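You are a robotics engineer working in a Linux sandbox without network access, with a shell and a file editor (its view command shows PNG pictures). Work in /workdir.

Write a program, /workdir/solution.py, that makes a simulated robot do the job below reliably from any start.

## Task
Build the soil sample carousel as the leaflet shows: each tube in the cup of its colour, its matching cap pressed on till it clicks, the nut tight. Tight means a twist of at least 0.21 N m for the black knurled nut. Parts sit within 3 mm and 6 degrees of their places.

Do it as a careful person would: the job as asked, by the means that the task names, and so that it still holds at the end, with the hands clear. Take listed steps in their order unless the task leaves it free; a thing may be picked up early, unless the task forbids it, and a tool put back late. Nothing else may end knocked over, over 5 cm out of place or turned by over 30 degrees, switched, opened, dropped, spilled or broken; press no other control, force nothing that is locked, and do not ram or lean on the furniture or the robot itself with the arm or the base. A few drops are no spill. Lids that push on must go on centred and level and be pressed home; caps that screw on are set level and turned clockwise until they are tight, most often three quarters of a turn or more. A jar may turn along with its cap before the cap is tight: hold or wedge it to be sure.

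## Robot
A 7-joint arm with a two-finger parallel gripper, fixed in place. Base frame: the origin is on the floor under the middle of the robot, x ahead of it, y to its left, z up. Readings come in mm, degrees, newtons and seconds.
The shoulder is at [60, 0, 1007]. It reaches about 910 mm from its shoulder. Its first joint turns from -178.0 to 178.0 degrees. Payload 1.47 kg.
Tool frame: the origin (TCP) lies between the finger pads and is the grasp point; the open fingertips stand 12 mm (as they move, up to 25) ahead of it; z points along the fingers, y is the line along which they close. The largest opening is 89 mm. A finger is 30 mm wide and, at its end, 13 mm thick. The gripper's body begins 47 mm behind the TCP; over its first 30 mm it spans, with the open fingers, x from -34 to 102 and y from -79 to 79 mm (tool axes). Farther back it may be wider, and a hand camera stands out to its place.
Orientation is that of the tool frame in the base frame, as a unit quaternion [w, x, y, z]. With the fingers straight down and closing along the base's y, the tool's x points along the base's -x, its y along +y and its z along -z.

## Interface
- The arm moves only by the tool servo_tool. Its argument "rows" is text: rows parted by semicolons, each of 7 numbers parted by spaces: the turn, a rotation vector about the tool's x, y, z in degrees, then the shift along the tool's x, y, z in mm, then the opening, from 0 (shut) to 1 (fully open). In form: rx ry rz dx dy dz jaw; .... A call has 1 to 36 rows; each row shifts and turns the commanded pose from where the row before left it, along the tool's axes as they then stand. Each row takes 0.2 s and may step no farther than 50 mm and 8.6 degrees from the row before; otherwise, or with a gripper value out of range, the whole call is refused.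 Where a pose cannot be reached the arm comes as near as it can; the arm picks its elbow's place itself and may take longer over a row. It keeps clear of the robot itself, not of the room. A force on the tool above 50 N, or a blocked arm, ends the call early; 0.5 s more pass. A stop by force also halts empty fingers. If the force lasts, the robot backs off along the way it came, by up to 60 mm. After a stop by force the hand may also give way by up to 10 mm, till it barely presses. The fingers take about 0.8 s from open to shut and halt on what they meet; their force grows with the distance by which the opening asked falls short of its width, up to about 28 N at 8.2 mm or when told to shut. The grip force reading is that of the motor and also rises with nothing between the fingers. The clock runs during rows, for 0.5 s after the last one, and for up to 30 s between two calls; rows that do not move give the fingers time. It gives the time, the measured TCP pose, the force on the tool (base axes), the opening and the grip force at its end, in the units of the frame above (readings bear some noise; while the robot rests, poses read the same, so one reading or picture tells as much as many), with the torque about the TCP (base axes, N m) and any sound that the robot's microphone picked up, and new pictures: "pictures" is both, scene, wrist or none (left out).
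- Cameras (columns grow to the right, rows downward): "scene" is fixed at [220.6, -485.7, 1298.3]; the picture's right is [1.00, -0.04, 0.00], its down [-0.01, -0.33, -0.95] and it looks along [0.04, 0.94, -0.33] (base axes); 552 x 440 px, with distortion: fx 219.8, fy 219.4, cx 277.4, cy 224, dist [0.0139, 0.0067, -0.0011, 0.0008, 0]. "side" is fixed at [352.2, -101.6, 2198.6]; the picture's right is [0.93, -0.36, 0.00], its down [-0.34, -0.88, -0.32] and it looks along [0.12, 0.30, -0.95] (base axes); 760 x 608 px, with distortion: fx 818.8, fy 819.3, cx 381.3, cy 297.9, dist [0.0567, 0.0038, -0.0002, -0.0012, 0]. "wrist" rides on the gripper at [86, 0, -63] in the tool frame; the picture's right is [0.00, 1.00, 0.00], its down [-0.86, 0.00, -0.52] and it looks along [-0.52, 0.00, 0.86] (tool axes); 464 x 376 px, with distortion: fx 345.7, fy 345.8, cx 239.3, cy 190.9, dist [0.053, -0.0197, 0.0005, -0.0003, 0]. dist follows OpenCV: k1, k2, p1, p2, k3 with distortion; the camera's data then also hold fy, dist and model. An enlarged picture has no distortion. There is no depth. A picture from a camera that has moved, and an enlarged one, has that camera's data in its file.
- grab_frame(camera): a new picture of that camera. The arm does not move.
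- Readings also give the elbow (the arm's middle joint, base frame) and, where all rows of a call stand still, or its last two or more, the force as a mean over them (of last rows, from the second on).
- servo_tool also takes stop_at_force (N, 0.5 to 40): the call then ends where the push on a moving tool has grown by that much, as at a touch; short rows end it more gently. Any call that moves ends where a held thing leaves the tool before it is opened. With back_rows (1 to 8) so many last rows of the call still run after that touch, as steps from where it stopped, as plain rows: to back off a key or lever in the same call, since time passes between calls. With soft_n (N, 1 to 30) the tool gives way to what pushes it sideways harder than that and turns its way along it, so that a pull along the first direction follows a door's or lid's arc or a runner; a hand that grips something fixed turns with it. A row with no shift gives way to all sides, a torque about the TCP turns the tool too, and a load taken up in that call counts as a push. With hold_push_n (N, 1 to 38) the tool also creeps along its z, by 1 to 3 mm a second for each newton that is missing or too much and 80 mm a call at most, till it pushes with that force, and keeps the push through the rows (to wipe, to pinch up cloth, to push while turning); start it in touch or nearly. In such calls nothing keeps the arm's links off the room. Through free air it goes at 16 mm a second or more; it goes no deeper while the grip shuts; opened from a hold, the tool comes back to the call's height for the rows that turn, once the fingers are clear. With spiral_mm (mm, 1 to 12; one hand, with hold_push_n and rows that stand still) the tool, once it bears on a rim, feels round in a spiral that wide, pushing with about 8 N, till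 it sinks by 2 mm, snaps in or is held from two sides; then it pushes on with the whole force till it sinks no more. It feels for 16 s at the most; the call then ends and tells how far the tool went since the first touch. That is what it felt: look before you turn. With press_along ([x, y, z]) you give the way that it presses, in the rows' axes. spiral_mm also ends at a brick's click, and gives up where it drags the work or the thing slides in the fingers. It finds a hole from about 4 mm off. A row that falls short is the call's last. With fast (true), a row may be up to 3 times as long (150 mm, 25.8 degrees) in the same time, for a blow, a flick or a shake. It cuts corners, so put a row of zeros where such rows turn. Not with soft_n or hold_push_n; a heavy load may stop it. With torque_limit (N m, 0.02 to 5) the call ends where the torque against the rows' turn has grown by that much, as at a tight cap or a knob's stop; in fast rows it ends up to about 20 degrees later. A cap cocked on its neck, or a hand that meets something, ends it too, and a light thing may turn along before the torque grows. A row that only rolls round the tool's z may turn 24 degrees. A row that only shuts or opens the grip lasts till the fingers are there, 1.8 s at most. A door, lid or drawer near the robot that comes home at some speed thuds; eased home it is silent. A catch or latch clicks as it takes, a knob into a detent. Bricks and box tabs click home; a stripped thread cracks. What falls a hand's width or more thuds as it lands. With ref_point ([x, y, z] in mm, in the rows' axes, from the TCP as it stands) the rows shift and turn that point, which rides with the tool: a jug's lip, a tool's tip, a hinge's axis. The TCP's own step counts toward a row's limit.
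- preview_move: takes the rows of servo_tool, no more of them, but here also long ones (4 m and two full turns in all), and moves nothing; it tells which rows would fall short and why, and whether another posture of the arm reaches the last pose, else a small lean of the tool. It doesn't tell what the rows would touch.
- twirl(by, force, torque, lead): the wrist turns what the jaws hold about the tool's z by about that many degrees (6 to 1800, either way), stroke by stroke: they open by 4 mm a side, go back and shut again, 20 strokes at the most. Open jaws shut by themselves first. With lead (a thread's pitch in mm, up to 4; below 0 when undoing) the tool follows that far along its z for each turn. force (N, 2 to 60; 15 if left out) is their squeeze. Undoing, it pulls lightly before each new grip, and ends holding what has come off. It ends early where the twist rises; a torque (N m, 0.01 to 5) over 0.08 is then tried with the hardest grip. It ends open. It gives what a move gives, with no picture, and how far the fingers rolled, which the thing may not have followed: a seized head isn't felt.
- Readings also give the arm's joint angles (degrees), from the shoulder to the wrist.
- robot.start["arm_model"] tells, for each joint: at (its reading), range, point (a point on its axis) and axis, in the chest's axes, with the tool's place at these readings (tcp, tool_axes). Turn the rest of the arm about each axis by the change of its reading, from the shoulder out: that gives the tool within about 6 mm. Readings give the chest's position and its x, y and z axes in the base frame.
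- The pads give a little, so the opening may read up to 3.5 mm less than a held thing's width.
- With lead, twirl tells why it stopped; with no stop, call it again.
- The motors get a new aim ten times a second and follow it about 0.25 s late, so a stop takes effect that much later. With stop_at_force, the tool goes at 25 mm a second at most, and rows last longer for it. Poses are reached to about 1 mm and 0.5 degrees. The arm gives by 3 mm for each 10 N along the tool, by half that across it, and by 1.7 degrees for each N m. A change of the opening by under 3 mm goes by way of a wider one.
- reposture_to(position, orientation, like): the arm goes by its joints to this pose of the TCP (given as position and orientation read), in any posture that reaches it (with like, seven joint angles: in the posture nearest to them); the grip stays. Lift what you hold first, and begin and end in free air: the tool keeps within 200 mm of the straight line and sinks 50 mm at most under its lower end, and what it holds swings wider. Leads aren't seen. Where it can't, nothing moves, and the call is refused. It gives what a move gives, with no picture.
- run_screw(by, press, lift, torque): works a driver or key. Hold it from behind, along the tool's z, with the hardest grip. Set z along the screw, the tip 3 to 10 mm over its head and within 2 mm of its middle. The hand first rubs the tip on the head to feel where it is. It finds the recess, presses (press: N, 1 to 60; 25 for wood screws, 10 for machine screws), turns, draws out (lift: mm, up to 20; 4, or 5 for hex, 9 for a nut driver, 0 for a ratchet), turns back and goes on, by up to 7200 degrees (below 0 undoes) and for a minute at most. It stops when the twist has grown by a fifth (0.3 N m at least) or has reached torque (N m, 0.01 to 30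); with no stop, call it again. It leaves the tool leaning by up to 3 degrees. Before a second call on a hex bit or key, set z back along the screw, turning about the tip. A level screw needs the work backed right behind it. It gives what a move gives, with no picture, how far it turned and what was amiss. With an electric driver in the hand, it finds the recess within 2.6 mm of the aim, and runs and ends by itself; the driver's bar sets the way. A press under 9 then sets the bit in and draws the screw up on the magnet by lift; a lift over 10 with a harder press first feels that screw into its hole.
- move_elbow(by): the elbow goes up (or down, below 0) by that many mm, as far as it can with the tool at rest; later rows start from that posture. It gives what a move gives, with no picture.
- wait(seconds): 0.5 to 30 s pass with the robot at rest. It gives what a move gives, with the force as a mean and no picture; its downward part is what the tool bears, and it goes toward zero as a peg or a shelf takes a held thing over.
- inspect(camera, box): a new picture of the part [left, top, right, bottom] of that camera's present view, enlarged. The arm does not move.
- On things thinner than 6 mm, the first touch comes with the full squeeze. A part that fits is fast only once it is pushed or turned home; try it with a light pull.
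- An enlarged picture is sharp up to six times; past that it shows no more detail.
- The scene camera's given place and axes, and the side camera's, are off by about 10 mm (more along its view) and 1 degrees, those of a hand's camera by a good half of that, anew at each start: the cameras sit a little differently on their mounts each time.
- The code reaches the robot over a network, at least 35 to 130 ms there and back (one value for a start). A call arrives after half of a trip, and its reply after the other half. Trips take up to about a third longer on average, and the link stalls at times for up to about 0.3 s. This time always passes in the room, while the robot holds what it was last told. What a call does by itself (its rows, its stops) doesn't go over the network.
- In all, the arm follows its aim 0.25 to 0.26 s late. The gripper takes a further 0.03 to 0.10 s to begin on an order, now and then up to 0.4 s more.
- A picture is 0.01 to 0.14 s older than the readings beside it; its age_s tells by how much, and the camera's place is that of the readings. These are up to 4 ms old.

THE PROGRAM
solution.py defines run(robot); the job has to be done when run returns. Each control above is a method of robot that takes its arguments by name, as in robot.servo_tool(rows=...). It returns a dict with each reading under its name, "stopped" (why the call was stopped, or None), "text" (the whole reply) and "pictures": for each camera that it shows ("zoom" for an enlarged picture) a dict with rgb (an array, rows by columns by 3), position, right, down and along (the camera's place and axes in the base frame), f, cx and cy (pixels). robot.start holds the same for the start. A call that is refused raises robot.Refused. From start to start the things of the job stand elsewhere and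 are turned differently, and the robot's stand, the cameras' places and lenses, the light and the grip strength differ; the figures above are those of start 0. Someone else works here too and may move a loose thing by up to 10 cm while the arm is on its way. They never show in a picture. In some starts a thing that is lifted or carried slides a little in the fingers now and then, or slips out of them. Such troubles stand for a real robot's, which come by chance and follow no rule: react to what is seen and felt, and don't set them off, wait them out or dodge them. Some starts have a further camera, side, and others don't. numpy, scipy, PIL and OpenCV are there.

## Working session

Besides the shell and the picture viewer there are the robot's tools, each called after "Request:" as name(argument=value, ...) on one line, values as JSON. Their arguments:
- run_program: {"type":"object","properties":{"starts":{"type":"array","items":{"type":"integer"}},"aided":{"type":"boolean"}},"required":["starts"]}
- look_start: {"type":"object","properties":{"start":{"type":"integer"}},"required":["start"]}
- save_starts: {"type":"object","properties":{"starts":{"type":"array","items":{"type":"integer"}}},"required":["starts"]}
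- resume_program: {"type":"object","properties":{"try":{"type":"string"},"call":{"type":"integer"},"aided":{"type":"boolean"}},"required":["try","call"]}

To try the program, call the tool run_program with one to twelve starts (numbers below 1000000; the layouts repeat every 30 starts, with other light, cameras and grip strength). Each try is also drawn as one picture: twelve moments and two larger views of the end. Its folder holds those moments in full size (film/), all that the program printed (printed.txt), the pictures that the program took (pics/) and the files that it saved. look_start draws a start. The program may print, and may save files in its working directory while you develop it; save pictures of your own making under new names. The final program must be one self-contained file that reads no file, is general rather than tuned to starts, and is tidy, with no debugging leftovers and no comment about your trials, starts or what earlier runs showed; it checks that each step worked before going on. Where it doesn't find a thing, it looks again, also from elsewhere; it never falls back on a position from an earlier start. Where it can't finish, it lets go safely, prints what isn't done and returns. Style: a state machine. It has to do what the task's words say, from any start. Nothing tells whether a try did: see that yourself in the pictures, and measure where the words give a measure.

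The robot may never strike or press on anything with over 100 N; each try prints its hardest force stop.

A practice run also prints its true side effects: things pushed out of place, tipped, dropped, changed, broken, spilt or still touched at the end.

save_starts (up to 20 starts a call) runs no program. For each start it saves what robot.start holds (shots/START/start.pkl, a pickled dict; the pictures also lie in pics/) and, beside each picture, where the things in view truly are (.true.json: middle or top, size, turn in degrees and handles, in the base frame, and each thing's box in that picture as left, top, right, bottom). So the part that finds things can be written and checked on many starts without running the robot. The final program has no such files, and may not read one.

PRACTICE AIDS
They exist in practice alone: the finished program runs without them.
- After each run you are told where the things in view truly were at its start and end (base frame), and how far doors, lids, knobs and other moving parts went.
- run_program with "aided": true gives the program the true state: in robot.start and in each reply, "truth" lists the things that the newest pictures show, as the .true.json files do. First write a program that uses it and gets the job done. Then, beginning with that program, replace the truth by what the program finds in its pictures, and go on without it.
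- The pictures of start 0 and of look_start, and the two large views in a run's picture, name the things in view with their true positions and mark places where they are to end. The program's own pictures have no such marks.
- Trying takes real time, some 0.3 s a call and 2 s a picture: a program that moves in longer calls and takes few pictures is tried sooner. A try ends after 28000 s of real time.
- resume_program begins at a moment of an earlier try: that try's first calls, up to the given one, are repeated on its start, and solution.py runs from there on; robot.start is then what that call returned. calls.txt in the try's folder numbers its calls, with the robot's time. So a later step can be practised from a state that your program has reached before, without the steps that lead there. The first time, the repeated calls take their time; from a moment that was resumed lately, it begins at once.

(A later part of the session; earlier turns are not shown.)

```bash
cd /workdir; cat dev/a_geom.py dev/b_arm.py; cat dev/zdev.py dev/cfg.py dev/probe.py dev/an.sh dev/tr.sh dev/ed.py
```

```text
"""Builds the soil sample carousel: a state machine over sight, planning and guarded moves.

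Lengths are in mm, angles in degrees, forces in N, all in the base frame unless said otherwise.
A hand pose is (x, y, z, heading, tilt): the fingers close along a level line, the hand camera
looks towards the heading, and a positive tilt points the fingers towards the heading too.
"""
from contextlib import suppress
from dataclasses import dataclass, field
from enum import Enum, auto
from functools import cached_property
from itertools import chain, product

import cv2
import numpy as np
from scipy.ndimage import gaussian_filter1d, label, maximum_filter
from scipy.sparse.csgraph import connected_components
from scipy.spatial import cKDTree
from scipy.spatial.transform import Rotation

UP = np.array([0.0, 0.0, 1.0])


class Trouble(Exception):
    """A step did not work out; it may be tried again."""


class GiveUp(Exception):
    """The job cannot be finished."""


# ---------------------------------------------------------------------------------------------
# Geometry
# ---------------------------------------------------------------------------------------------

def norm(v):
    return np.sqrt(dot(v, v))


def unit(v):
    return v / np.maximum(norm(v), 1e-9)[..., None]


def dot(a, b):
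    return np.einsum("...i,...i->...", a, b)


def square_to(axis, v):
    """The part of a vector that is square to a unit axis."""
    return v - axis * dot(axis, v)[..., None]


def wrap(angle):
    return (angle + 180.0) % 360.0 - 180.0


def bearing(v):
    return np.degrees(np.arctan2(v[..., 1], v[..., 0]))


def towards(angle):
    """The level unit vector of a bearing."""
    a = np.radians(angle)
    return np.stack([np.cos(a), np.sin(a), np.zeros_like(a)], -1)


def turn(vector):
    return Rotation.from_rotvec(vector, degrees=True).as_matrix()


def frame(position=(0, 0, 0), rotation=np.eye(3)):
    """A 4 x 4 pose."""
    pose = np.eye(4)
    pose[:3, :3], pose[:3, 3] = rotation, position
    return pose


def upright(position=(0, 0, 0), yaw=0.0):
    return frame(position, turn(UP * yaw))


def apply(pose, points):
    return points @ pose[:3, :3].T + pose[:3, 3]


def yaw_of(pose):
    return float(bearing(pose[:3, 0]))


def lean_of(pose):
    """The angle between a part's axis and the vertical."""
    return float(np.degrees(np.arccos(np.clip(pose[2, 2], -1, 1))))


def tool_axes(hand):
    """Rotation matrices of hand poses."""
    hand = np.asarray(hand, float)
    ahead, tilt = towards(hand[..., 3]), np.radians(hand[..., 4])[..., None]
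    x = -ahead * np.cos(tilt) - UP * np.sin(tilt)
    z = ahead * np.sin(tilt) - UP * np.cos(tilt)
    return np.stack([x, np.cross(z, x), z], -1)


def tool_frame(hand):
    return frame(hand[:3], tool_axes(hand))


def hand_of(pose):
    """The hand pose nearest to a tool frame."""
    heading = bearing(pose[:3, 1]) - 90.0
    tilt = np.degrees(np.arctan2(pose[:3, 2] @ towards(heading), -pose[2, 2]))
    return np.array([*pose[:3, 3], heading, tilt])


def levelled(pose):
    """A pose with its axis set exactly upright, level or upside down, whichever is nearest."""
    axis = pose[:3, 2]
    exact = UP * np.sign(axis[2]) if abs(axis[2]) > 0.7 else unit(axis * [1, 1, 0])
    return frame(pose[:3, 3], Rotation.align_vectors([exact], [axis])[0].as_matrix() @ pose[:3, :3])


def raised(hand, by):
    return np.asarray(hand, float) + np.array([0, 0, by, 0, 0.0])


def between(start, goal, step, angle=7.5):
    """Hand poses along the straight way, the start left out."""
    change = goal - start
    count = int(max(norm(change[:3]) / step, norm(change[3:]) / angle)) + 1
    return start + change * np.linspace(0, 1, count + 1)[1:, None]


# ---------------------------------------------------------------------------------------------
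# The arm
# ---------------------------------------------------------------------------------------------

FULL_OPENING = 89.0
UPPER_ARM = (293.0, 52.5)       # along the link, and across it
FOREARM = (342.5, 77.5)
WRIST = (247.0, 76.0)
HOP_ANGLES, HOP_LENGTH = np.array([30, 30, 30, 30, 30, 30, 70.0]), 170.0


def fingertip(opening):
    """How far the fingertips stand ahead of the TCP."""
    return float(np.interp(opening, [0, 26, 45, 65, 89], [24.4, 25.2, 23.6, 20.1, 12.0]))


def posture(hands, shoulder):
    """Joint angles with the elbow on top, the reach to spare, the wrist and the forearm's axis."""
    hands = np.asarray(hands, float)
    axes = tool_axes(hands)
    z = axes[..., 2]
    knuckle = hands[..., :3] - WRIST[0] * z - shoulder
    upper, fore = np.hypot(*UPPER_ARM), np.hypot(*FOREARM)
    forearm = unit(knuckle * [1, 1, 0])
    for _ in range(8):
        across = unit(square_to(z, forearm))
        wrist = knuckle - WRIST[1] * across
        span = np.clip(norm(wrist), 60.0, upper + fore - 1e-6)
        slope = np.arctan2(norm(wrist[..., :2]), wrist[..., 2])
        lower = (slope + np.arccos((fore ** 2 + span ** 2 - upper ** 2) / (2 * fore * span))
                 + np.arctan2(FOREARM[1], FOREARM[0]))
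        forearm = towards(bearing(wrist)) * np.sin(lower)[..., None] + UP * np.cos(lower)[..., None]
    higher = (slope - np.arccos((upper ** 2 + span ** 2 - fore ** 2) / (2 * upper * span))
              - np.arctan2(UPPER_ARM[1], UPPER_ARM[0]))

    def twist(a, b, axis):
        return np.arctan2(dot(np.cross(a, b), axis), dot(a, b))

    joints = np.stack([np.radians(bearing(wrist)), higher, 0 * higher, lower - higher,
                       twist(towards(bearing(wrist) + 90), np.cross(across, z), forearm),
                       np.arctan2(dot(forearm, across), dot(forearm, z)),
                       twist(across, axes[..., 0], z)], -1)
    return np.degrees(joints), upper + fore - norm(wrist), wrist + shoulder, forearm


class Arm:
    """Moves the hand, and keeps track of its commanded pose and of what was heard."""

    def __init__(self, robot):
        self.robot, self.reply, self.heard = robot, robot.start, ""
        self.shoulder = (np.array(robot.start["chest position"])
                         + np.array(robot.start["arm_model"]["point"][1]))
        self.aim = self.measured
        self.jaw = min(self.opening / FULL_OPENING, 1.0)

    @property
    def measured(self):
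        w, x, y, z = self.reply["orientation"]
        return frame(self.reply["position"], Rotation.from_quat([x, y, z, w]).as_matrix())

    @property
    def hand(self):
        return hand_of(self.aim)

    @property
    def opening(self):
        return self.reply["opening"]

    @property
    def joints(self):
        return np.array(self.reply["joint angles"])

    def ease(self, hands):
        """How well hand poses lie within reach and joint ranges; below zero they do not."""
        joints, spare, wrist, _ = posture(hands, self.shoulder)
        return np.minimum.reduce([spare - 5, 167 - abs(joints[..., 6]), 140 - abs(joints[..., 4]),
                                  joints[..., 5] - 15, 160 - joints[..., 3],
                                  norm((wrist - self.shoulder)[..., :2]) - 170])

    def call(self, control, **arguments):
        self.reply = getattr(self.robot, control)(**arguments)
        self.heard += str(self.reply.get("heard") or "")
        return self.reply

    def settle(self):
        self.call("wait", seconds=0.5)

    def run_rows(self, rows, **guards):
        """Runs rows of turn and shift with the grip as it is; False if they ended early."""
        text = ";".join(" ".join("%.4f" % value for value in (*row, self.jaw)) for row in rows)
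        reply = self.call("servo_tool", rows=text, **guards)
        return not reply["stopped"] and "out of reach" not in reply["text"]

    def follow(self, hands, **guards):
        """Goes through closely spaced hand poses; False if the move ended early."""
        for first in range(0, len(hands), 36):
            poses = [self.aim, *map(tool_frame, hands[first:first + 36])]
            steps = [np.linalg.inv(before) @ after for before, after in zip(poses, poses[1:])]
            rows = [[*Rotation.from_matrix(step[:3, :3]).as_rotvec(degrees=True), *step[:3, 3]]
                    for step in steps]
            arrived = self.run_rows(rows, **guards)
            self.aim = poses[-1] if arrived else self.measured
            if not arrived:
                if "on the row's line" in self.reply["text"]:
                    way = unit(poses[-1][:3, 3] - poses[0][:3, 3])
                    self.aim = frame(poses[0][:3, 3] + way * dot(way, self.aim[:3, 3] - poses[0][:3, 3]),
                                     poses[-1][:3, :3])
                return False
        return True

    def line(self, goal, step=30.0, **guards):
        """Goes straight to a hand pose, turning the short way; False if it ended early."""
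        start, goal = self.hand, np.array(goal, float)
        goal[3] = start[3] + wrap(goal[3] - start[3])
        return self.follow(between(start, goal, step), **guards)

    def feel(self, goal, force):
        """Goes gently towards a hand pose; True if it met nothing on the way."""
        return self.line(goal, 4.0, stop_at_force=force)

    def press(self, force, turns=(0, 0, 0), **spiral):
        """Pushes down, turning about the vertical or feeling round in a spiral."""
        down = -self.aim[2, :3]
        self.run_rows([[*(angle * down), 0, 0, 0] for angle in turns], hold_push_n=force,
                      press_along=[float(v) for v in down], **spiral)
        self.aim = self.measured

    def swing(self, hand):
        """Goes by the joints to a pose in free air, with the elbow on top; False if it ended early."""
        x, y, z, w = Rotation.from_matrix(tool_axes(hand)).as_quat()
        stopped = self.call("reposture_to", position=[float(v) for v in hand[:3]],
                            orientation=[float(v) for v in (w, x, y, z)],
                            like=[float(v) for v in posture(hand, self.shoulder)[0]])["stopped"]
        self.aim = self.measured if stopped else tool_frame(hand)
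        return not stopped

    def glide(self, hands, gently=False):
        """Goes along poses in free air by the joints, in hops so short that it stays near them.

        Gently, it goes through every pose, and only the last step of each hop is by the joints.
        """
        postures, joints, first = posture(hands, self.shoulder)[0], self.joints, 0
        for index, hand in enumerate(hands):
            if (index + 1 < len(hands) and (abs(postures[index + 1] - joints) < HOP_ANGLES).all()
                    and (gently or norm(hands[index + 1, :3] - self.hand[:3]) < HOP_LENGTH)):
                continue
            if gently and not self.follow(hands[first:index]) and self.reply["stopped"]:
                return False
            try:
                arrived = self.swing(hand)
            except self.robot.Refused:
                arrived = self.line(hand)
            if not arrived:
                return False
            joints, first = postures[index], index + 1
        return True

    def twirl(self, **arguments):
        """Turns what is between the fingers and unwinds the wrist; True if the twist ended it."""
        wrist = self.joints[6]
        stopped = self.call("twirl", **arguments)["stopped"]
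        self.run_rows([[0, 0, (wrist - self.joints[6]) / 16, 0, 0, 0]] * 16)
        self.aim = self.measured
        return bool(stopped)

    def set_opening(self, width):
        self.jaw = float(np.clip(width / FULL_OPENING, 0, 1))
        self.run_rows([[0] * 6])


# ======================= development aids (never part of the final build) =======================
import pickle as _pk, time as _tm, traceback as _tb
_LOG=[]; _JOB=[None]; _T0=_tm.time(); _TRUTH={}
def _short(n): return {'brass collar':'collar','white cup plate':'cup plate','grey guide plate':'guide plate','orange star keeper':'star','black knurled nut':'nut'}.get(n,n.replace(' sample tube',' tube').replace(' tube cap',' cap'))
_F=[None]
def _say(*a):
    if _F[0] is None: _F[0]=open('trace.txt','w')
    print(*a,file=_F[0],flush=True)
def _r(x,n=1): return np.round(np.asarray(x,float),n).tolist()
def _snapshot(j):
    sc=j.scene; e=j.errand
    return dict(mount=j.camera.mount,ground=j.camera.ground,base=sc.base.pose,parts=[(p.pose if p.pose is None else p.pose.copy(),p.fitted) for p in sc.parts],part=j.part and j.part.name,hold=e and e.hold.copy(),holding=j.holding,clock=j.arm.reply['clock'])
def _look(self):
    self.arm.settle(); r=self.robot.inspect(camera='wrist',box=self.camera.box); pic=r['pictures']['zoom']
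    T={_short(t['name']):t for t in r.get('truth') or []}; _TRUTH.clear(); _TRUTH.update(T)
    _LOG.append(dict(state=self.state_name,pic={k:v for k,v in pic.items() if k!='rgb'},png=cv2.imencode('.png',pic['rgb'])[1],tool=self.arm.measured,op=self.arm.opening,truth=T,**_snapshot(self)))
    v=View(pic,self.camera,self.arm.measured,self.arm.opening); v.n=len(_LOG)-1; return v
Job.look=_look
def _wrap_state(name):
    f=getattr(Job,name)
    def g(self):
        self.state_name=name; t=_tm.process_time(); n=len(_LOG); res=None
        try:
            res=f(self); return res
        except Exception as ex:
            res=ex
            if isinstance(ex,(ValueError,IndexError)): _say('       NUMERIC',_tb.format_exc())
            raise
        finally:
            a=self.arm; e=self.errand; x=''
            if name=='choose' and res==State.APPROACH: x='pick %s m%.1f%s %s'%(_r(e.pick,0),e.merit,' axial'*e.axial+' skew'*int(e.opening>e.part.shape.grip_width+11),'' if e.spot is None else 'spot %s slant %d h%d'%(_r(e.spot,0),e.slant,e.heading))
            if name=='calibrate' and self.scene.base.pose is not None: x='base %s %.2f mount %s'%(_r(self.scene.base.pose[:3,3],2),yaw_of(self.scene.base.pose),_r(self.camera.mount[:3,3],2))
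            if name in('insert',): x='left %.1f heard %s'%(self.height_left(),a.heard[:40])
            if name=='grasp': x='op %.1f f%.0f'%(a.opening,a.reply['finger_force'])
            if name=='take_stock':
                x='missing %s clutter %d'%([p.name for p in self.scene.parts if p.pose is None],len(self.scene.clutter)); _pk.dump((self.scene.clutter,self.scene.floor_space),open('map.pkl','wb'))
            if name=='check' and self.part.pose is not None: x='off %s yaw %.1f lean %.1f'%(_r(self.part.shape.middle(self.part.pose)-self.part.shape.middle(self.scene.place_of(self.part))),wrap(yaw_of(self.part.pose)-yaw_of(self.scene.base.pose)),lean_of(self.part.pose))
            _say('%4.0f c%d v%d %-9s %-11s cpu%.1f %s%s'%(a.reply['clock'],_CALLS[0],n,name,self.part.name if self.part else '',_tm.process_time()-t,x,'' if isinstance(res,State) else ' !! %r'%res))
    setattr(Job,name,g)
for _s in State:
    if _s is not State.END: _wrap_state(_s.name.lower())
_sight=Scene.sight
def _sight2(self,part,guess,views):
    s=_sight(self,part,guess,views)
    if _JOB[0].state_name=='approach':
        t=_TRUTH.get(part.name); _say('       sight e%.2f c%.2f n%d mark%.1f moved %s lean %.0f'%(s.edges,s.colour,s.count,s.mark,_r(s.pose[:3,3]-guess[:3,3]),lean_of(s.pose)),'err %s %.0f'%(_r(part.shape.middle(s.pose)-t['centre']),wrap(yaw_of(s.pose)-t['yaw']) if part.shape.symmetry else 0) if t else '')
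    return s
Scene.sight=_sight2
_sh=Job.see_hold
def _sh2(self,view):
    h=self.errand.hold; ok=_sh(self,view); g=self.errand.hold; sh=self.part.shape; t=_TRUTH.get(self.part.name); s=judge(sh,view.tool@g,[view])
    _say('       hold ok=%s e%.2f c%.2f d%s rot%s'%(ok,s.edges,s.colour,_r(sh.middle(g)-sh.middle(h),2),_r(Rotation.from_matrix(g[:3,:3]@h[:3,:3].T).as_rotvec(degrees=True))),'err %s tilt %s'%(_r(sh.middle(view.tool@g)-t['centre']),t['tilt']) if t else '')
    return ok
Job.see_hold=_sh2
_sf=Job.see_fitted
def _sf2(self,part,views,others):
    s=_sf(self,part,views,others); _say('       fitted %s e%.2f c%.2f n%d off %s'%(part.name,s.edges,s.colour,s.count,_r(part.shape.middle(s.pose)-part.shape.middle(self.scene.place_of(part))))); return s
Job.see_fitted=_sf2
_cal=Scene.calibrate
def _cal2(self,views):
    s=_cal(self,views); _say('       cal views %d e%.2f mark %.1f'%(len(views),s.edges,s.mark)); return s
Scene.calibrate=_cal2
_press=Arm.press
def _press2(self,force,*a,**k):
    p=self.measured[:3,3]; l=_JOB[0].height_left(); _press(self,force,*a,**k); _say('       PRESS at left %.1f %s %s went %s: %s'%(l,force,list(k),_r(self.measured[:3,3]-p),(self.reply['stopped'] or '')[:70]))
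Arm.press=_press2
_tw=Job.twist_borne
def _tw2(self):
    n=_CALLS[0]; t=_tw(self); _say('       twist %.3f after %d rows'%(t,_CALLS[0]-n-1)); return t
Job.twist_borne=_tw2
_find=Scene.find
def _find2(self,part,views):
    _find(self,part,views); T={}
    for v in views: T.update(_LOG[v.n]['truth'])
    t=T.get(part.name); c=None if part.pose is None else part.shape.middle(part.pose)
    if _JOB[0].state_name!='take_stock' or c is None or (t and (norm(c-t['centre'])>6 or (abs(lean_of(part.pose)-t['tilt'])>10 and part.kind!='collar'))):
        _say('       FIND',part.name,None if c is None else (_r(c,0),round(lean_of(part.pose))),'truth',t and (t['centre'],t['tilt']))
Scene.find=_find2
_lose=Scene.review
def _rev2(self,views):
    a=[p for p in self.parts if p.pose is not None]; _lose(self,views)
    for p in a:
        if p.pose is None: _say('       REVIEW lost',p.name,_r(p.last_seen,0),'truth',(_TRUTH.get(p.name) or {}).get('centre'))
Scene.review=_rev2
_CALLS=[0]
_swing=Arm.swing
def _swing2(self,hand):
    q=posture(hand,self.shoulder)[0]; d=self.joints-q
    try: ok=_swing(self,hand)
    except Exception as ex:
        if _JOB[0].state_name!='survey': _say('       SWING refused',_r(hand,0),'from',_r(self.hand,0),_r(d,0),str(ex)[:80])
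        raise
    if _JOB[0].state_name!='survey' and (abs(d[:6]).max()>45 or not ok or abs(self.joints-q).max()>12): _say('       SWING',ok,_r(hand,0),'by',_r(d,0),'left',_r(self.joints-q,0))
    return ok
Arm.swing=_swing2
# ---- fault injection: the program is not told
DROP=0.0
SCRAMBLE={}
ONLY_PREP=False
_rng=np.random.default_rng(); _glide=Arm.glide; _DROPS={}
def _glide2(self,hands,gently=False):
    j=_JOB[0]
    if j.holding and j.state_name in('carry','set_down') and _DROPS.get(j.part.name,0)<1 and _rng.random()<DROP*{'nut':2,'star':1.5,'plate':1,'collar':1.5}.get(j.part.kind,1):
        _DROPS[j.part.name]=1; k=_rng.integers(1,len(hands)+1)
        if not _glide(self,hands[:k],gently): return False
        _say('       INJECT drop',j.part.name,_r(self.hand,0)); self.jaw=min((j.part.shape.grip_width+12)/89,1)
        self.run_rows([[0,0,0,*_rng.normal(0,6,2),0]]*3); self.aim=self.measured
        self.settle(); self.set_opening(0); return False
    return _glide(self,hands,gently)
Arm.glide=_glide2
_next=Planner.next_errand
def _next2(self):
    for name,goal in list(SCRAMBLE.items()):
        p=self.scene.named(name)
        if p.pose is None: continue
        if abs(lean_of(p.pose)-goal)<20 or p.trips>5: _say('       INJECT scrambled',name,round(lean_of(p.pose))); del SCRAMBLE[name]; p.trips=0; continue
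        def turns(shape,slant):
            k=8*(shape.height<30); return [90-k,k-90] if abs(slant)<45 else [(180-k)*np.sign(slant)]
        for e in self.errands(p,p.pose,TILTS,turns,self.scene.obstacles(p))[:8]:
            if e.merit>3 and self.find_spot(e): return e
        _say('       INJECT cannot scramble',name); del SCRAMBLE[name]
    e=_next(self)
    if ONLY_PREP and e and e.fitting: raise GiveUp('prepared')
    return e
Planner.next_errand=_next2
class _Robot:
    def __init__(s,r): s.r=r; s.start=r.start; s.Refused=r.Refused
    def __getattr__(s,n):
        def f(**k):
            _CALLS[0]+=1; r=getattr(s.r,n)(**k)
            st=r.get('stopped')
            if r.get('heard') and 'snap' not in str(r['heard']): _say('       HEARD',r['heard'])
            if (st and 'as much as was asked' not in st and 'spiral_mm' not in k) or 'out of reach' in r['text']: _say('       STOP',n,(st or r['text'][max(r['text'].find('out of reach')-30,0):].split('\n')[0])[:160],r.get('position'),_r(r['joint angles'],0))
            if n=='twirl': _say('       twirl',r.get('fingers rolled'),r['position'],r['wrist_torque'])
            return r
        return f
def run(robot):
    globals()['_rng']=np.random.default_rng(int(abs(sum(robot.start['position']))*10)+int(robot.start['pictures']['wrist']['rgb'].sum()%9973))
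    j=_JOB[0]=Job(_Robot(robot))
    try: j.run()
    except Exception: _say(_tb.format_exc()); print(_tb.format_exc()[-900:])
    finally:
        sv=[i for i,l in enumerate(_LOG) if l['state']=='survey']; drop=set(sv[62:-32]); rest=[i for i in range(len(_LOG)) if i not in drop]; drop|=set(rest[170:-30])
        _pk.dump(dict(log=[dict(l,png=None) if i in drop else l for i,l in enumerate(_LOG)],end=_snapshot(j),start={k:v for k,v in robot.start.items() if k!='pictures'},wrist=robot.start['pictures']['wrist']),open('log.pkl','wb')); _say('real %.0f cpu %.0f'%(_tm.time()-_T0,_tm.process_time()))
DROP=0.12


def run(robot):
    arm = Arm(robot)
    def say(tag):
        r = robot.grab_frame(camera="wrist"); T = {t["name"]: t for t in r.get("truth") or []}
        print(tag, arm.reply["position"], arm.reply["contact_force"], "heard:", arm.heard, r.get("heard"), [(n, T[n]["centre"], T[n]["tilt"]) for n in ("blue tube cap", "blue sample tube", "grey guide plate") if n in T]); arm.heard = ""
    arm.jaw = 0.0
    say("start")
    arm.line(np.r_[474.6, 413.2, arm.measured[2, 3] + 0.3, arm.hand[3:]]); say("home")
    arm.feel(raised(arm.hand, -20), 6); say("6N")
    arm.feel(raised(arm.hand, -20), 14); say("14N")
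#!/bin/sh
# an.sh RUNPREFIX [context]: anomalies of the traces
for d in $(ls -d /workdir/runs/$1* | sort -V); do echo "== $(basename $d) $(tail -1 $d/trace.txt)"; grep -E -B${2:-0} '!!|FIND|REVIEW|INJECT|SWING|STOP|HEARD|Traceback|missing \[.[a-z]' $d/trace.txt | grep -v -e 'STOP twirl the twist' -e '^--' | sed -e 's/  */ /g' -e 's/ cpu[0-9.]*//' -e 's/stopped in row [0-9]*: //' | cut -c1-${3:-150}; done
#!/bin/sh
# tr.sh RUN PATTERN [after] [before]: part of a trace
grep -m1 -A${3:-14} -B${4:-0} -e "$2" /workdir/runs/$1/trace.txt | grep -v -e ' recover ' -e 'cpu0.0 $' | sed -e 's/  */ /g' -e 's/ cpu[0-9.]*//' -e 's/\.0\([],]\)/\1/g' -e 's/, /,/g' -e 's/mark9.0 //' | cut -c1-150
import re,glob
def sub(mod,old,new,count=1):
    p=glob.glob('/workdir/dev/%s_*.py'%mod)[0]; s=open(p).read()
    assert s.count(old)>=1,('missing',old[:70]); assert count!=1 or s.count(old)==1,('many',old[:70])
    open(p,'w').write(s.replace(old,new))
def redef(mod,name,new):
    """replace a def/class (with decorators) by name; name may be Class.method"""
    import ast
    p=glob.glob('/workdir/dev/%s_*.py'%mod)[0]; s=open(p).read(); L=s.split('\n'); node=ast.parse(s)
    for n in name.split('.'): node=next(x for x in node.body if getattr(x,'name',None)==n)
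    a=min([node.lineno]+[d.lineno for d in node.decorator_list])-1; b=node.end_lineno
    if not new.strip():
        while a>0 and not L[a-1].strip(): a-=1
    L[a:b]=new.strip('\n').split('\n') if new.strip() else []
    open(p,'w').write('\n'.join(L))
```

```bash
cd /workdir; cat dev/c_shapes.py dev/e_scene.py
```

```text
# ---------------------------------------------------------------------------------------------
# What the kit looks like. A part's z runs up its axis from its foot, its x points at its mark.
# ---------------------------------------------------------------------------------------------

SEATS = {"yellow": -18.0, "green": 54.0, "blue": 126.0, "purple": 198.0, "red": 270.0}
SEAT_RADIUS = 46.0
SPINDLE_TIP = 183.1
BASE_PLATE = 6.0
STANDING, LYING, INVERTED = 0.0, 90.0, 180.0

# Against the table's colour: hue, its spread, and the least saturation that counts in full.
HUES = {"red": (0, 13, 0.2), "orange": (24, 9, 0.5), "brass": (38, 9, 0.3), "yellow": (47, 9, 0.2),
        "green": (137, 30, 0.15), "blue": (223, 14, 0.22), "purple": (280, 30, 0.15),
        "grey": (227, 28, 0.08)}
COLOURS = [*HUES, "black"]
SHOWS, LACKS, BESIDE = 1, 0, -1     # a colour at a point; beside the outline it lacks, seen from either end


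def around(radius, z, count, centre=(0, 0)):
    """Points of a level circle, and their outward directions."""
    outward = towards(np.arange(count) * 360.0 / count)
    return outward * radius + [*centre, z], outward


def seat_centre(colour):
    return SEAT_RADIUS * towards(SEATS[colour])[:2]


@dataclass
class Shape:
    """The bodies, edges and colours of a thing, and where it is gripped."""

    radius: float
    height: float
    colour: str = None
    grip_width: float = 0.0
    grip_depth: float = 0.0
    flange: float = 0.0
    symmetry: int = 0               # like sectors, told apart by the mark; 0 for a round thing
    postures: tuple = (STANDING,)
    mark: np.ndarray = None         # points on the mark
    mark_sign: float = -1.0         # whether the mark is darker or lighter than its ground
    bodies: np.ndarray = field(default_factory=lambda: np.zeros((0, 6)))    # x y inner outer z z
    edges: np.ndarray = field(default_factory=lambda: np.zeros((0, 7)))     # point, tangent, flank
    dabs: np.ndarray = field(default_factory=lambda: np.zeros((0, 8)))      # point, normal, colour, shows
    hull: np.ndarray = field(default_factory=lambda: np.zeros((0, 3)))

    def middle(self, poses):
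        return poses[..., :3, 3] + poses[..., :3, 2] * self.height / 2

    def lowest(self, pose):
        """The height of the lowest point."""
        return pose[2, 3] + (self.hull @ pose[2, :3]).min()

    def distances(self, pose, points):
        """How far points are from the cylinder that holds the shape."""
        x, y, z = ((points - self.middle(pose)) @ pose[:3, :3]).T
        return np.maximum(np.hypot(x, y) - self.radius, abs(z) - self.height / 2)

    def add_edges(self, points, tangents, flank=0.0):
        rows = np.c_[points, np.broadcast_to(tangents, points.shape), np.full(len(points), flank)]
        self.edges = np.vstack([self.edges, rows])

    def circle(self, radius, z, centre=(0, 0)):
        points, outward = around(radius, z, int(np.clip(2.5 * radius, 16, 72)), centre)
        self.add_edges(points, np.cross(UP, outward))

    def line(self, start, end, flank=0.0):
        start, end = np.array(start, float), np.array(end, float)
        count = int(np.clip(norm(end - start) / 2.5, 2, 24))
        self.add_edges(start + np.outer((np.arange(count) + 0.5) / count, end - start),
                       unit(end - start), flank)

    def flanks(self, radius, bottom, top):
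        """The outline of a cylinder's side, which moves with the eye."""
        for side in (radius, -radius):
            self.line((0, 0, bottom + 1), (0, 0, top - 1), side)

    def body(self, inner, outer, bottom, top, centre=(0, 0)):
        self.bodies = np.vstack([self.bodies, [*centre, inner, outer, bottom, top]])
        for z in np.linspace(bottom, top, int((top - bottom) / 8) + 2):
            self.hull = np.vstack([self.hull, around(outer, z, int(outer) + 2, centre)[0]])

    def paint(self, points, normals, colour=None, shows=SHOWS):
        """Where a colour must show, or must not."""
        rows = np.c_[points, unit(np.broadcast_to(normals, points.shape) * 1.0),
                     np.tile([COLOURS.index(colour or self.colour), shows], (len(points), 1))]
        self.dabs = np.vstack([self.dabs, rows])

    def paint_puck(self, inner, bottom):
        """Paints a squat round part all over, and the ground about it in any other colour."""
        face = max(inner + 3, self.radius - 5)
        self.paint(around(face, self.height, 8)[0], UP)
        self.paint(around(face, bottom, 8)[0], -UP)
        self.paint(*around(self.radius, (bottom + self.height) / 2, 8))
        for z, way in ((bottom - 2, -1), (self.height + 2, 1)):
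            points, outward = around(self.radius + 4, z, 10)
            self.paint(points, 0.4 * UP - outward * way, shows=BESIDE)

    def hub(self):
        """The hub of a plate or of the star, with its mark."""
        self.body(6.45, 12, 0, self.height)
        self.circle(12, self.height)
        self.circle(6.3, self.height)
        self.flanks(12, self.flange + 1, self.height)
        self.mark = np.array([[x, 0, self.height] for x in (7.5, 8.5, 9.5)])


def base_shape():
    shape = Shape(99, SPINDLE_TIP, symmetry=4)
    for side in (0, 90, 180, 270):
        out, along = towards(side), towards(side + 90)
        shape.line(69.6 * out - 68 * along + 5.9 * UP, 69.6 * out + 68 * along + 5.9 * UP)
        shape.line(28.5 * out - 23 * along + 48.5 * UP, 28.5 * out + 23 * along + 48.5 * UP)
        shape.body(0, 8, 6, 48.7, 21 * (out + along)[:2])
    shape.hull = np.vstack([shape.hull, shape.edges[:, :3]])
    shape.body(0, 28.3, 6, 48.7)
    shape.body(0, 6, 48.7, 164.5)
    shape.body(0, 3, 164.5, SPINDLE_TIP)
    shape.circle(19.3, 51.4)
    shape.circle(3, SPINDLE_TIP)
    shape.flanks(4, 167, SPINDLE_TIP - 1)
    shape.mark = np.array([[x, 0, 51.4] for x in (9.0, 11.0, 13.0, 15.0, 17.0)])
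    return shape


def collar_shape():
    shape = Shape(14, 9, "brass", 28, 6.5, postures=(STANDING, LYING))
    shape.body(6.5, 14, 0, 9)
    for z, rim in ((0, 0.7), (9, 8.3)):
        shape.circle(14, rim)
        shape.circle(6.8, z)
    shape.flanks(14, 0, 9)
    shape.paint_puck(6.5, 0)
    return shape


def cup_plate_shape():
    shape = Shape(64, 44, "purple", 24, 14, flange=11.5, symmetry=1)
    shape.body(0, 64, 0, 4.3)
    shape.circle(64, 4.0)
    shape.hub()
    for colour in SEATS:
        centre = seat_centre(colour)
        shape.body(13.75, 17, 4.3, 10.8, centre)
        shape.circle(16.9, 11.3, centre)
        shape.circle(17, 4.3, centre)
        shape.circle(13.75, 4.8, centre)
        shape.paint(around(15.4, 10.8, 8, centre)[0], UP, colour)
        shape.paint(np.array([[*centre, 4.3]]), UP, colour, shows=LACKS)
    return shape


def guide_plate_shape():
    shape = Shape(65, 42, "grey", 24, 17, flange=5, symmetry=5, mark_sign=1.0)
    shape.body(60, 65, 0, 5)
    shape.body(0, 32, 0, 5)
    shape.circle(65, 5.4)
    shape.circle(65, 0)
    shape.hub()
    for colour, angle in SEATS.items():
        centre = seat_centre(colour)
        shape.body(13.8, 19, 0, 5, centre)
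        shape.body(0, 14, 0, 5, 48 * towards(angle + 36)[:2])
        shape.circle(13.75, 5.4, centre)
        shape.circle(13.75, 0.4, centre)
        shape.paint(np.array([r * towards(angle + a) + 5 * UP
                              for r, a in ((25, 0), (40, 36), (58, 24), (58, 48))]), UP)
        shape.paint(around(6, 2, 3, centre)[0], UP, shows=LACKS)
    shape.paint(around(72, 3, 15)[0], UP, shows=LACKS)
    return shape


def tube_shape(colour):
    shape = Shape(13, 75, colour, 26, 20, postures=(STANDING, LYING, INVERTED))
    shape.body(11.5, 13, 0, 75)
    shape.body(0, 13, 0, 2)
    for z in (12, 36, 48, 64):
        shape.circle(13, z)
    shape.circle(12.7, 75)
    shape.circle(11.4, 75)
    shape.flanks(13, 11, 75)
    for z in (16, 24, 32, 52, 60):
        shape.paint(*around(13, z, 10))
    for z in (6, 41, 44, 70):
        shape.paint(*around(13, z, 10), shows=LACKS)
    return shape


def cap_shape(colour):
    shape = Shape(16, 14.3, colour, 32, 11.3, postures=(STANDING, LYING, INVERTED))
    shape.body(13.2, 15.6, 0, 14.3)
    shape.body(0, 15.4, 8, 14.3)
    shape.circle(15.85, 0)
    shape.circle(15.35, 14.3)
    shape.circle(13.2, 0)
    shape.circle(13.2, 7.7)
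    shape.flanks(15.8, 0, 14.3)
    shape.paint_puck(0, 0)
    shape.paint(around(4, 14.3, 4)[0], UP)
    return shape


def star_shape():
    shape = Shape(54, 20, "orange", 24, 13.5, flange=5, symmetry=5)
    shape.body(0, 20, 0, 5)
    shape.hub()
    for angle in SEATS.values():
        out, along = towards(angle), towards(angle + 90)
        for side in (8 * along, -8 * along):
            shape.line(20 * out + side + 5 * UP, 46 * out + side + 5 * UP)
        outward = towards(angle + np.arange(-75, 76, 25))
        shape.add_edges(46 * out + 8 * outward + 5 * UP, np.cross(UP, outward))
        for radius in (26, 36, 46):
            shape.body(0, 7.8, 0, 5, radius * out[:2])
        shape.paint(np.outer((20, 30, 40, 50), out) + 5 * UP, UP)
        shape.paint(np.array([r * towards(angle + a) + 3 * UP
                              for r, a in ((34, 36), (46, 20), (46, 52), (61, 0))]), UP, shows=LACKS)
    return shape


def nut_shape():
    shape = Shape(16, 20, "black", 32, 12, postures=(STANDING, LYING, INVERTED))
    shape.body(4.3, 15.6, 6.8, 19.6)
    shape.body(4.3, 9, 0, 6.5)
    for radius, z in ((15.5, 19.5), (15.6, 6.8), (4.2, 20), (9, 0), (4.3, 0)):
        shape.circle(radius, z)
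    shape.flanks(15.8, 6.5, 20)
    shape.paint_puck(4.3, 6.5)
    shape.paint(*around(9, 2, 8))
    shape.flanks(9, -1, 7)
    return shape


@dataclass(eq=False)
class Thing:
    """A part of the kit, or its base."""

    name: str
    shape: Shape
    seat: np.ndarray = None         # its place in the frame of the base
    pose: np.ndarray = None         # None while it is lost
    last_seen: np.ndarray = None    # where to look first once it is lost
    handy_at: np.ndarray = None     # a pose at which it can wait for its turn
    fitted: bool = False
    searches: int = 0
    mirages: int = 0                # finds in a row that a closer look did not bear out
    failures: int = 0
    trips: int = 0
    failed_grasps: list = field(default_factory=list)
    shunned: list = field(default_factory=list)     # centres and radii of spots not to be used

    @property
    def kind(self):
        return self.name.split()[-1]

    @property
    def on_spindle(self):
        return not self.seat[:2, 3].any()

    @property
    def entry(self):
        """How far above its place the part is well clear of all that it goes over or into."""
        return {"cap": 50.0, "tube": 66.0}.get(self.kind, SPINDLE_TIP + 15 - self.seat[2, 3])

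    def lose(self, point=None):
        self.last_seen = self.shape.middle(self.pose) if point is None else point
        self.pose, self.fitted, self.searches = None, False, 0


def make_parts():
    """The parts in the order of the leaflet."""
    return [Thing("collar", collar_shape(), upright((0, 0, 51.7))),
            Thing("cup plate", cup_plate_shape(), upright((0, 0, 60.9))),
            Thing("guide plate", guide_plate_shape(), upright((0, 0, 105.0))),
            *(Thing(f"{c} tube", tube_shape(c), upright((*seat_centre(c), 64.9))) for c in SEATS),
            *(Thing(f"{c} cap", cap_shape(c), upright((*seat_centre(c), 132.2))) for c in SEATS),
            Thing("star", star_shape(), upright((0, 0, 147.3))),
            Thing("nut", nut_shape(), upright((0, 0, 167.3)))]


# ---------------------------------------------------------------------------------------------
# The scene: where the things are, as far as the pictures tell
# ---------------------------------------------------------------------------------------------

CELL = 8.0


def showing(views, point):
    """The views that have a point in the picture and look down on it."""
    return [view for view in views if view.project(point)[1] and unit(view.eye - point)[2] > 0.4]


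def seated(shape, pose, place):
    """Whether a part is where it belongs."""
    turned = abs(wrap(yaw_of(pose) - yaw_of(place))) * (shape.symmetry > 0)
    off = shape.middle(pose) - shape.middle(place)
    return norm(off[:2]) < 3.5 and abs(off[2]) < 2 and turned < 5 and lean_of(pose) < 5


class Scene:
    def __init__(self, shoulder):
        self.shoulder = shoulder
        self.base = Thing("base", base_shape())
        self.parts = make_parts()
        self.clutter = np.zeros((0, 3))     # points of the things that are no part of the kit
        self.floor_space = np.zeros((0, 3))  # x, y and the distance to where the bare table ends

    @property
    def table(self):
        return self.base.pose[2, 3]

    @property
    def spindle(self):
        return self.base.pose[:2, 3]

    @property
    def loose(self):
        return [part for part in self.parts if not part.fitted]

    def named(self, name):
        return next(part for part in self.parts if part.name == name)

    def socket(self, part):
        """The part that a tube goes into, or that a cap goes onto."""
        return self.named("guide plate" if part.kind == "tube" else f"{part.shape.colour} tube")

    def place_of(self, part):
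        return self.base.pose @ part.seat

    def others(self, *left_out):
        return [(thing.shape, thing.pose) for thing in (self.base, *self.parts)
                if thing.pose is not None and thing not in left_out]

    def obstacles(self, *left_out):
        return np.vstack([self.clutter, *(apply(pose, shape.hull) for shape, pose in self.others(*left_out))])

    def carousel(self, before=None):
        """Points of the carousel as it will be in the end, or when it is a part's turn."""
        parts = self.parts[:self.parts.index(before)] if before else self.parts
        return np.vstack([apply(self.base.pose, self.base.shape.hull),
                          *(apply(self.place_of(part), part.shape.hull) for part in parts)])

    def over_base(self, points):
        return abs(apply(np.linalg.inv(self.base.pose), points)[..., :2]).max(-1) < 76

    def above_ground(self, shape, pose):
        """How far a part's lowest point is above the table, or above the base's plate."""
        above = shape.lowest(pose) - self.table
        return above - BASE_PLATE * (above > BASE_PLATE / 2 and self.over_base(shape.middle(pose)))

    def room_at(self, places):
        """How far the bare table reaches about some places."""
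        distances, nearest = cKDTree(self.floor_space[:, :2]).query(places)
        return self.floor_space[nearest, 2] - distances

    def over_place(self, part):
        """Whether a part stands on the axis of its place."""
        off = part.shape.middle(part.pose) - part.shape.middle(self.place_of(part))
        return norm(off[:2]) < 4 and off[2] > -3 and lean_of(part.pose) < 8

    def find_base(self, views, cloud):
        """Seeks the base under whatever stands about as high as its motor."""
        shape = self.base.shape
        cloud = cloud[norm(cloud[:, :2] - self.shoulder[:2]) > 250]
        counts, levels = np.histogram(cloud[:, 2], self.shoulder[2] + np.arange(-500, 0, 2.0))
        level = levels[gaussian_filter1d(counts * 1.0, 2).argmax()]
        tops = np.unique(np.rint(cloud[abs(cloud[:, 2] - level - 42) < 12, :2] / 6), axis=0) * 6
        grid = self.shoulder[:2] + np.mgrid[-720:721:5, -720:721:5].reshape(2, -1).T
        grid = grid[cKDTree(tops).query_ball_point(grid, 40, return_length=True) > 20]
        feet = np.c_[grid, np.full(len(grid), level - 6)]
        candidates = []
        for view in views:
            poses = resting_poses(shape, STANDING, feet[view.project(feet)[1]] + UP * shape.height / 2)
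            candidates += [(merit, pose, view) for merit, pose in best_poses(shape, poses, [view], 2)]
        sightings = [judge(shape, adjust(shape, pose, [view], resting_slack(pose, 8)), [view])
                     for _, pose, view in sorted(candidates, key=lambda candidate: -candidate[0])[:6]]
        best = max(sightings, key=lambda sighting: sighting.tally, default=None)
        self.base.pose = best.pose if best and best.good else None

    def base_in(self, view):
        """Where one picture shows the base, were the camera mounted as it is taken to be."""
        shape, pose = self.base.shape, self.base.pose
        shifts = np.mgrid[-30:31:3, -30:31:3, -12:13:6].reshape(3, -1).T
        poses = np.tile(pose, (len(shifts), 1, 1))
        poses[:, :3, 3] += shifts
        return adjust(shape, likeliest(shape, poses, [view]), [view], (8, 8, 8, 1, 1, 3))

    def calibrate(self, views):
        """Fits the base and the camera's mount to pictures from many sides; gives the support."""
        shape = self.base.shape
        pairs = [(view, self.base_in(view)) for view in views]
        pairs = [(view, pose) for view, pose in pairs if judge(shape, pose, [view]).good]
        if len(pairs) < 6:
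            return Sighting(self.base.pose, 0, 0, 0)
        views, starts = map(list, zip(*pairs))
        pose = adjust(shape, self.base.pose, views, (20, 20, 20, 0, 0, 5), calibrate=True, starts=starts,
                      reaches=(1, 1.5, 1, 0.7, 0.7))
        sighting = judge(shape, pose, views)
        self.base.pose, sighting.mark = turn_to_mark(shape, pose, views)
        return sighting

    def learn_ground(self, views):
        """Takes the table's colour, about the base, as the measure of all colours."""
        ring = np.vstack([around(r, self.table, 90, self.spindle)[0] for r in range(110, 230, 15)])
        samples = np.vstack([view.read(view.rgb, ring)[0][view.shows(ring, [])] for view in views]) * 1.0
        pale = samples[np.ptp(samples, axis=1) < 0.35 * samples.max(1)]
        views[0].camera.ground = np.median(pale / pale.mean(1, keepdims=True), axis=0) * np.median(pale)

    def sight(self, part, guess, views):
        """Fits a part that rests somewhere, and settles which end of it is which."""
        shape, others = part.shape, self.others(part)
        views = showing(views, shape.middle(guess))
        if not views:
            return Sighting(guess, 0, 0, 0)

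        def fit(start, reaches):
            above, lying = self.above_ground(shape, start), abs(start[2, 2]) < 0.06
            flat = (lying or abs(start[2, 2]) > 0.998) and above < 3
            start = levelled(frame(-above * UP) @ start) if flat else start
            slack = resting_slack(start, 0.7 * lying if flat else 3)
            pose = adjust(shape, start, views, slack, others, reaches=reaches)
            if flat and abs(pose[2, 2] - start[2, 2]) > 0.07:
                return fit(pose, reaches)
            return judge(shape, pose, views, others)

        sighting = fit(guess, (4, 3, 2, 1, 0.7))
        if sighting.edges < 0.75 and sighting.colour > 0.4:
            pose = likeliest(shape, propped_poses(shape, sighting.pose), views)
            pose = adjust(shape, pose, views, (8, 8, 4, 8, 8, 10), others, reaches=(4, 3, 2))
            loose = fit(pose, (1.5, 1, 0.7))
            if loose.edges > sighting.edges + 0.1 and shape.lowest(loose.pose) > self.table - 3:
                sighting = loose
        if INVERTED in shape.postures and sighting.merit > 1:
            flips = np.array([sighting.pose @ frame(UP * (shape.height + shift), np.diag([1.0, -1, -1]))
                              for shift in np.linspace(-0.4, 0.4, 25) * shape.height])
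            sighting = max(sighting, fit(likeliest(shape, flips, views), (3, 2, 1, 0.7)),
                           key=lambda option: option.tally)
        if part.kind == "collar" and lean_of(sighting.pose) > 90:
            sighting.pose = sighting.pose @ frame(UP * shape.height, np.diag([1.0, -1, -1]))
        if shape.symmetry > 1 and sighting.good:
            sighting.pose, sighting.mark = turn_to_mark(shape, sighting.pose, views, others)
        return sighting

    def vacant(self, part, poses):
        """The poses of a part that no other part is known to take."""
        taken = cKDTree(np.vstack([self.shoulder, *(
            apply(pose, np.vstack([shape.hull, shape.hull * [0.4, 0.4, 1]]))
            for shape, pose in self.others(part, self.base))]))
        for share in (0.15, 0.5):
            core = poses[:, :3, 3] + share * part.shape.height * poses[:, :3, 2]
            poses = poses[taken.query(core, distance_upper_bound=9)[0] > 9]
        return poses

    def places(self, part, view, height):
        """Points in reach, at a height over the table, at which a picture has the part's colour."""
        places = coloured_places(part.shape, view, self.table + height)
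        return places[norm(places[:, :2] - self.shoulder[:2]) < 950]

    def resting(self, part, views, postures, levels=(0, BASE_PLATE)):
        """Poses at rest on some levels that have the part's colours in one of the pictures."""
        shape, found = part.shape, []
        for view, level, posture in product(views, levels, postures):
            middle = shape.radius if posture == LYING else shape.height / 2
            places = self.places(part, view, level + 2 + middle)
            places = places[self.over_base(places)] if level == BASE_PLATE else places
            poses = self.vacant(part, resting_poses(shape, posture, places))
            colour = pooled(colour_support, shape, poses, [view], 1)
            found.append(poses[np.argsort(-colour)[:min(250, (colour > 0.2).sum())]])
        return np.concatenate(found)

    def guesses(self, part, views):
        """Sets of poses at which a part may be, the likeliest first."""
        shape, some = part.shape, views[::1 + (len(views) > 8)]
        yield self.resting(part, some, (STANDING, LYING) if part.kind == "tube" else (STANDING,))
        if part is self.loose[0]:
            heights = np.arange(0, SPINDLE_TIP - part.seat[2, 3], 3.0)
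            yield resting_poses(shape, STANDING, shape.middle(self.place_of(part)) + np.outer(heights, UP))
        if part.kind != "tube" and LYING in shape.postures:
            yield self.resting(part, some, (LYING,))
        yield self.resting(part, some, shape.postures[:2], (20, 35, 50, 110, 140))
        places = [self.places(part, view, height) for view, height in product(some, range(8, 170, 16))]
        yield tumbled_poses(shape, np.vstack(places), views)

    def find(self, part, views):
        """Seeks a lost part all over some pictures; a pose off free ground needs better support."""
        best, found = 1.0 + 0.15 * min(part.mirages, 3), None
        for poses in self.guesses(part, views) if views else ():
            for _, pose in best_poses(part.shape, poses, views, 3):
                sighting = self.sight(part, pose, views)
                above = self.above_ground(part.shape, sighting.pose)
                on_free_ground = abs(above) < 3 and len(self.vacant(part, sighting.pose[None]))
                merit = sighting.merit - 0.2 * (not on_free_ground)
                if sighting.good and merit > best and above > -6:
                    best, found = merit, sighting.pose
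                if best > 1.7:
                    break
            if best > 1.55:
                break
        if found is not None:
            part.pose = found
            self.clutter = self.clutter[cKDTree(apply(found, part.shape.hull)).query(self.clutter)[0] > 12]

    def review(self, views):
        """Gives up for lost the parts that some pictures should show and do not.

        Those on the carousel are only asked for in several pictures, and while nothing can be hiding them.
        """
        hidden = len(views) < 3 or self.named("star").fitted or any(part.pose is None for part in self.parts)
        covered = [self.socket(part) for part in self.parts if part.kind == "cap" and part.fitted]
        for part in self.parts:
            if part.pose is not None and not (part.fitted and (part.on_spindle or hidden or part in covered)):
                seen = showing(views, part.shape.middle(part.pose))
                if judge(part.shape, part.pose, seen, self.others(part)).absent:
                    print(f"the {part.name} is no longer where it was")
                    part.lose()

    def map_clutter(self, cloud, views):
        """Keeps, of the points above the table, the clumps that all views bear out and no part explains.

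        What is known to stand taller than any part stays on the map till a view gainsays it.
        """
        cloud = np.vstack([cloud, *[self.clutter[self.clutter[:, 2] > self.table + 100]] * 4])
        cloud = cloud[(cloud[:, 2] > self.table + 6) & (norm(cloud[:, :2] - self.shoulder[:2]) < 1150)]
        cloud = cloud[~self.over_base(cloud)]
        cloud = cloud[cKDTree(self.obstacles()[len(self.clutter):]).query(cloud)[0] > 12]
        _, which, counts = np.unique(np.rint(cloud / CELL), axis=0, return_inverse=True, return_counts=True)
        points = np.stack([np.bincount(which.ravel(), axis) for axis in cloud.T], 1) / counts[:, None]
        points = points[counts >= 4]
        edges, inside = np.stack([view.read(norm(view.directions), points) for view in views], 1)
        points = points[(inside * (edges < 0.15)).sum(0) <= 0.15 * inside.sum(0)]
        tree = cKDTree(points)
        _, clumps = connected_components(tree.sparse_distance_matrix(tree, 2 * CELL))
        self.clutter = points[np.bincount(clumps)[clumps] >= 20]

    def map_table(self, views):
        """Finds how far the bare table reaches about each point of it."""
        steps = np.arange(-900, 901, CELL)
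        grid = np.stack(np.meshgrid(self.shoulder[0] + steps, self.shoulder[1] + steps, [self.table]), -1)
        points = grid.reshape(-1, 3)
        seen, pale = np.zeros((2, len(points)))
        for view in views:
            colour, inside = view.read(cv2.GaussianBlur(view.rgb, (0, 0), 1.5) / view.camera.ground, points)
            inside[inside] = view.shows(points[inside], self.others())
            seen += inside
            pale += inside & (np.ptp(colour, axis=1) < 0.15 * colour.max(1)) & (colour.mean(1) > 0.5)
        bare = (pale >= 2) & (pale > 0.75 * seen) | self.over_base(points)
        bare |= cKDTree(self.obstacles()[len(self.clutter):, :2]).query(points[:, :2])[0] < CELL
        patches = label(~bare.reshape(grid.shape[:2]))[0]
        bare = (patches == 0) | (np.bincount(patches.ravel())[patches] < 25)
        room = CELL * cv2.distanceTransform(np.uint8(bare), cv2.DIST_L2, 5)
        regions = label(room > 2 * CELL)[0].ravel()
        on_table = regions == regions[norm(points[:, :2] - self.spindle).argmin()]
        self.floor_space = np.c_[points[:, :2], room.ravel()][on_table]
```

```bash
cd /workdir; ls -t runs | head -8; for d in $(ls -t runs | head -3); do echo == $d; ls runs/$d; cat runs/$d/printed.txt | cut -c1-300 | tail -20; done; sed -n 465,485p runs/024_start26/calls.txt | cut -c1-260
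```

```text
027_start26
026_start26
025_start26
024_start28
024_start25
024_start21
024_start27
024_start22
== 027_start26
calls.txt
film
film.png
pics
printed.txt
solution.py
start [475.2, 416.5, 900.4] [-0.5, -0.3, 1.5] heard:  None [('blue tube cap', [475.0, 417.0, 880.0], 11), ('blue sample tube', [475.0, 414.0, 842.0], 3), ('grey guide plate', [467.0, 368.0, 867.0], 0)]
home [473.9, 414.0, 900.8] [0.4, 1.2, 1.7] heard:  None [('blue tube cap', [474.0, 414.0, 881.0], 11), ('blue sample tube', [474.0, 413.0, 842.0], 0), ('grey guide plate', [467.0, 368.0, 866.0], 1)]
6N [474.1, 414.5, 900.4] [0.2, 0.4, 2.4] heard:  None [('blue tube cap', [474.0, 414.0, 880.0], 11), ('blue sample tube', [474.0, 413.0, 842.0], 1), ('grey guide plate', [467.0, 368.0, 866.0], 1)]
14N [474.2, 415.6, 898.6] [0.6, 1.6, 1.3] heard: snap None [('blue tube cap', [474.0, 416.0, 879.0], 4), ('blue sample tube', [474.0, 414.0, 842.0], 3), ('grey guide plate', [467.0, 368.0, 867.0], 0)]
== 026_start26
calls.txt
film
film.png
printed.txt
solution.py
{'stopped': "stopped in row 4: the force on the tool changed by as much as was asked; the commanded pose now lies on the row's line, as far along as the tool got", 'text': "clock: 689.4\nposition: [475.2, 416.5, 900.4]\norientation: [0.001, 0.708, 0.706, 0.003]\ncontact_force: [-0.5, -0.3, 1.5]\nwri
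== 025_start26
calls.txt
film
film.png
printed.txt
solution.py
{'stopped': 'stopped in row 3: it sank and bears again, or is held from two sides; the commanded pose is now the measured one', 'text': "clock: 687.9\nposition: [474.2, 416.6, 900.5]\norientation: [0.001, 0.707, 0.707, 0.0]\ncontact_force: [-0.4, 0.3, 0.7]\nmean force: [-0.65, -0.54, 6.37]\nwrist_to
465 672.4 s servo_tool
466 673.5 s servo_tool
467 678.1 s servo_tool
468 679.2 s reposture_to
469 682.7 s servo_tool
470 683.7 s reposture_to
471 684.7 s wait
472 684.8 s inspect
473 686.1 s servo_tool
474 687.8 s servo_tool
475 690.7 s servo_tool
476 692.1 s servo_tool
477 692.9 s servo_tool
478 693.8 s servo_tool
479 695.0 s servo_tool
480 696.3 s servo_tool
481 697.4 s wait
482 697.4 s inspect
483 699.2 s servo_tool
484 701.2 s reposture_to
485 703.3 s reposture_to
```

```bash
cd /workdir; grep -h -E ' insert .* cap ' runs/02[1-3]_*/trace.txt | sed -e 's/  */ /g' | awk '{print $(NF-2), $NF}' | sort -n | uniq -c | awk '{printf "%s:%s(%s) ", $2,$3,$1}'; echo; grep -h -B3 -E ' insert .* cap ' runs/02[1-3]_*/trace.txt | grep PRESS | cut -c1-200 | head -40
```

```text
-3.1:snap(1) -2.7:snap(1) -2.5:snap(1) -1.9:snap(1) -1.8:snap(1) -1.7:snap(1) -1.5:snap(1) -1.4:snap(2) -1.3:snap(1) -1.2:snap(2) -1.1:snap(2) -1.0:snap(2) -0.9:snap(6) -0.8:snap(7) -0.7:snap(10) -0.6:snap(26) -0.5:snap(24) -0.4:snap(24) -0.3:snap(13) -0.2:snap(23) -0.1:snap(12) -0.0:snap(10) 0.0:snap(2) of:place')(2) 0.1:snap(3) 0.2:snap(1) 0.5:snap(2) 
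       PRESS at left 8.0 10 ['spiral_mm'] went [-1.0, 4.7, -8.2]: stopped in row 3: it sank and bears again, or is held from two sides; 
       PRESS at left 6.7 10 ['spiral_mm'] went [0.2, -1.0, -9.8]: 
       PRESS at left 6.8 10 ['spiral_mm'] went [0.7, 0.7, -7.3]: stopped in row 3: it sank and bears again, or is held from two sides; 
       PRESS at left 7.6 10 ['spiral_mm'] went [1.3, -0.4, -8.9]: stopped in row 3: it sank and bears again, or is held from two sides; 
       PRESS at left 7.4 10 ['spiral_mm'] went [-0.9, 1.2, -8.7]: stopped in row 3: it sank and bears again, or is held from two sides; 
       PRESS at left 7.5 10 ['spiral_mm'] went [-1.1, 1.7, -1.9]: 
       PRESS at left 7.1 10 ['spiral_mm'] went [1.1, 0.9, -7.7]: stopped in row 3: it sank and bears again, or is held from two sides; 
       PRESS at left 7.1 10 ['spiral_mm'] went [1.0, 0.9, -6.6]: stopped in row 3: it sank and bears again, or is held from two sides; 
       PRESS at left 7.3 10 ['spiral_mm'] went [1.7, 1.2, -7.8]: stopped in row 3: it sank and bears again, or is held from two sides; 
       PRESS at left 7.2 10 ['spiral_mm'] went [1.1, -0.7, -8.0]: stopped in row 3: it sank and bears again, or is held from two sides; 
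       PRESS at left 9.2 10 ['spiral_mm'] went [1.1, 2.2, -1.5]: 
       PRESS at left 7.1 10 ['spiral_mm'] went [-0.4, 0.9, -8.5]: stopped in row 3: it sank and bears again, or is held from two sides; 
       PRESS at left 7.1 10 ['spiral_mm'] went [0.3, 1.0, -7.6]: stopped in row 3: it sank and bears again, or is held from two sides; 
       PRESS at left 7.5 10 ['spiral_mm'] went [-1.1, 1.8, -8.5]: stopped in row 3: it sank and bears again, or is held from two sides; 
       PRESS at left 5.5 10 ['spiral_mm'] went [1.4, 1.9, -6.5]: 
       PRESS at left 6.7 10 ['spiral_mm'] went [-2.7, -0.9, -8.1]: 
       PRESS at left 4.2 10 ['spiral_mm'] went [0.8, 0.7, -6.7]: stopped in row 3: it sank and bears again, or is held from two sides; 
```

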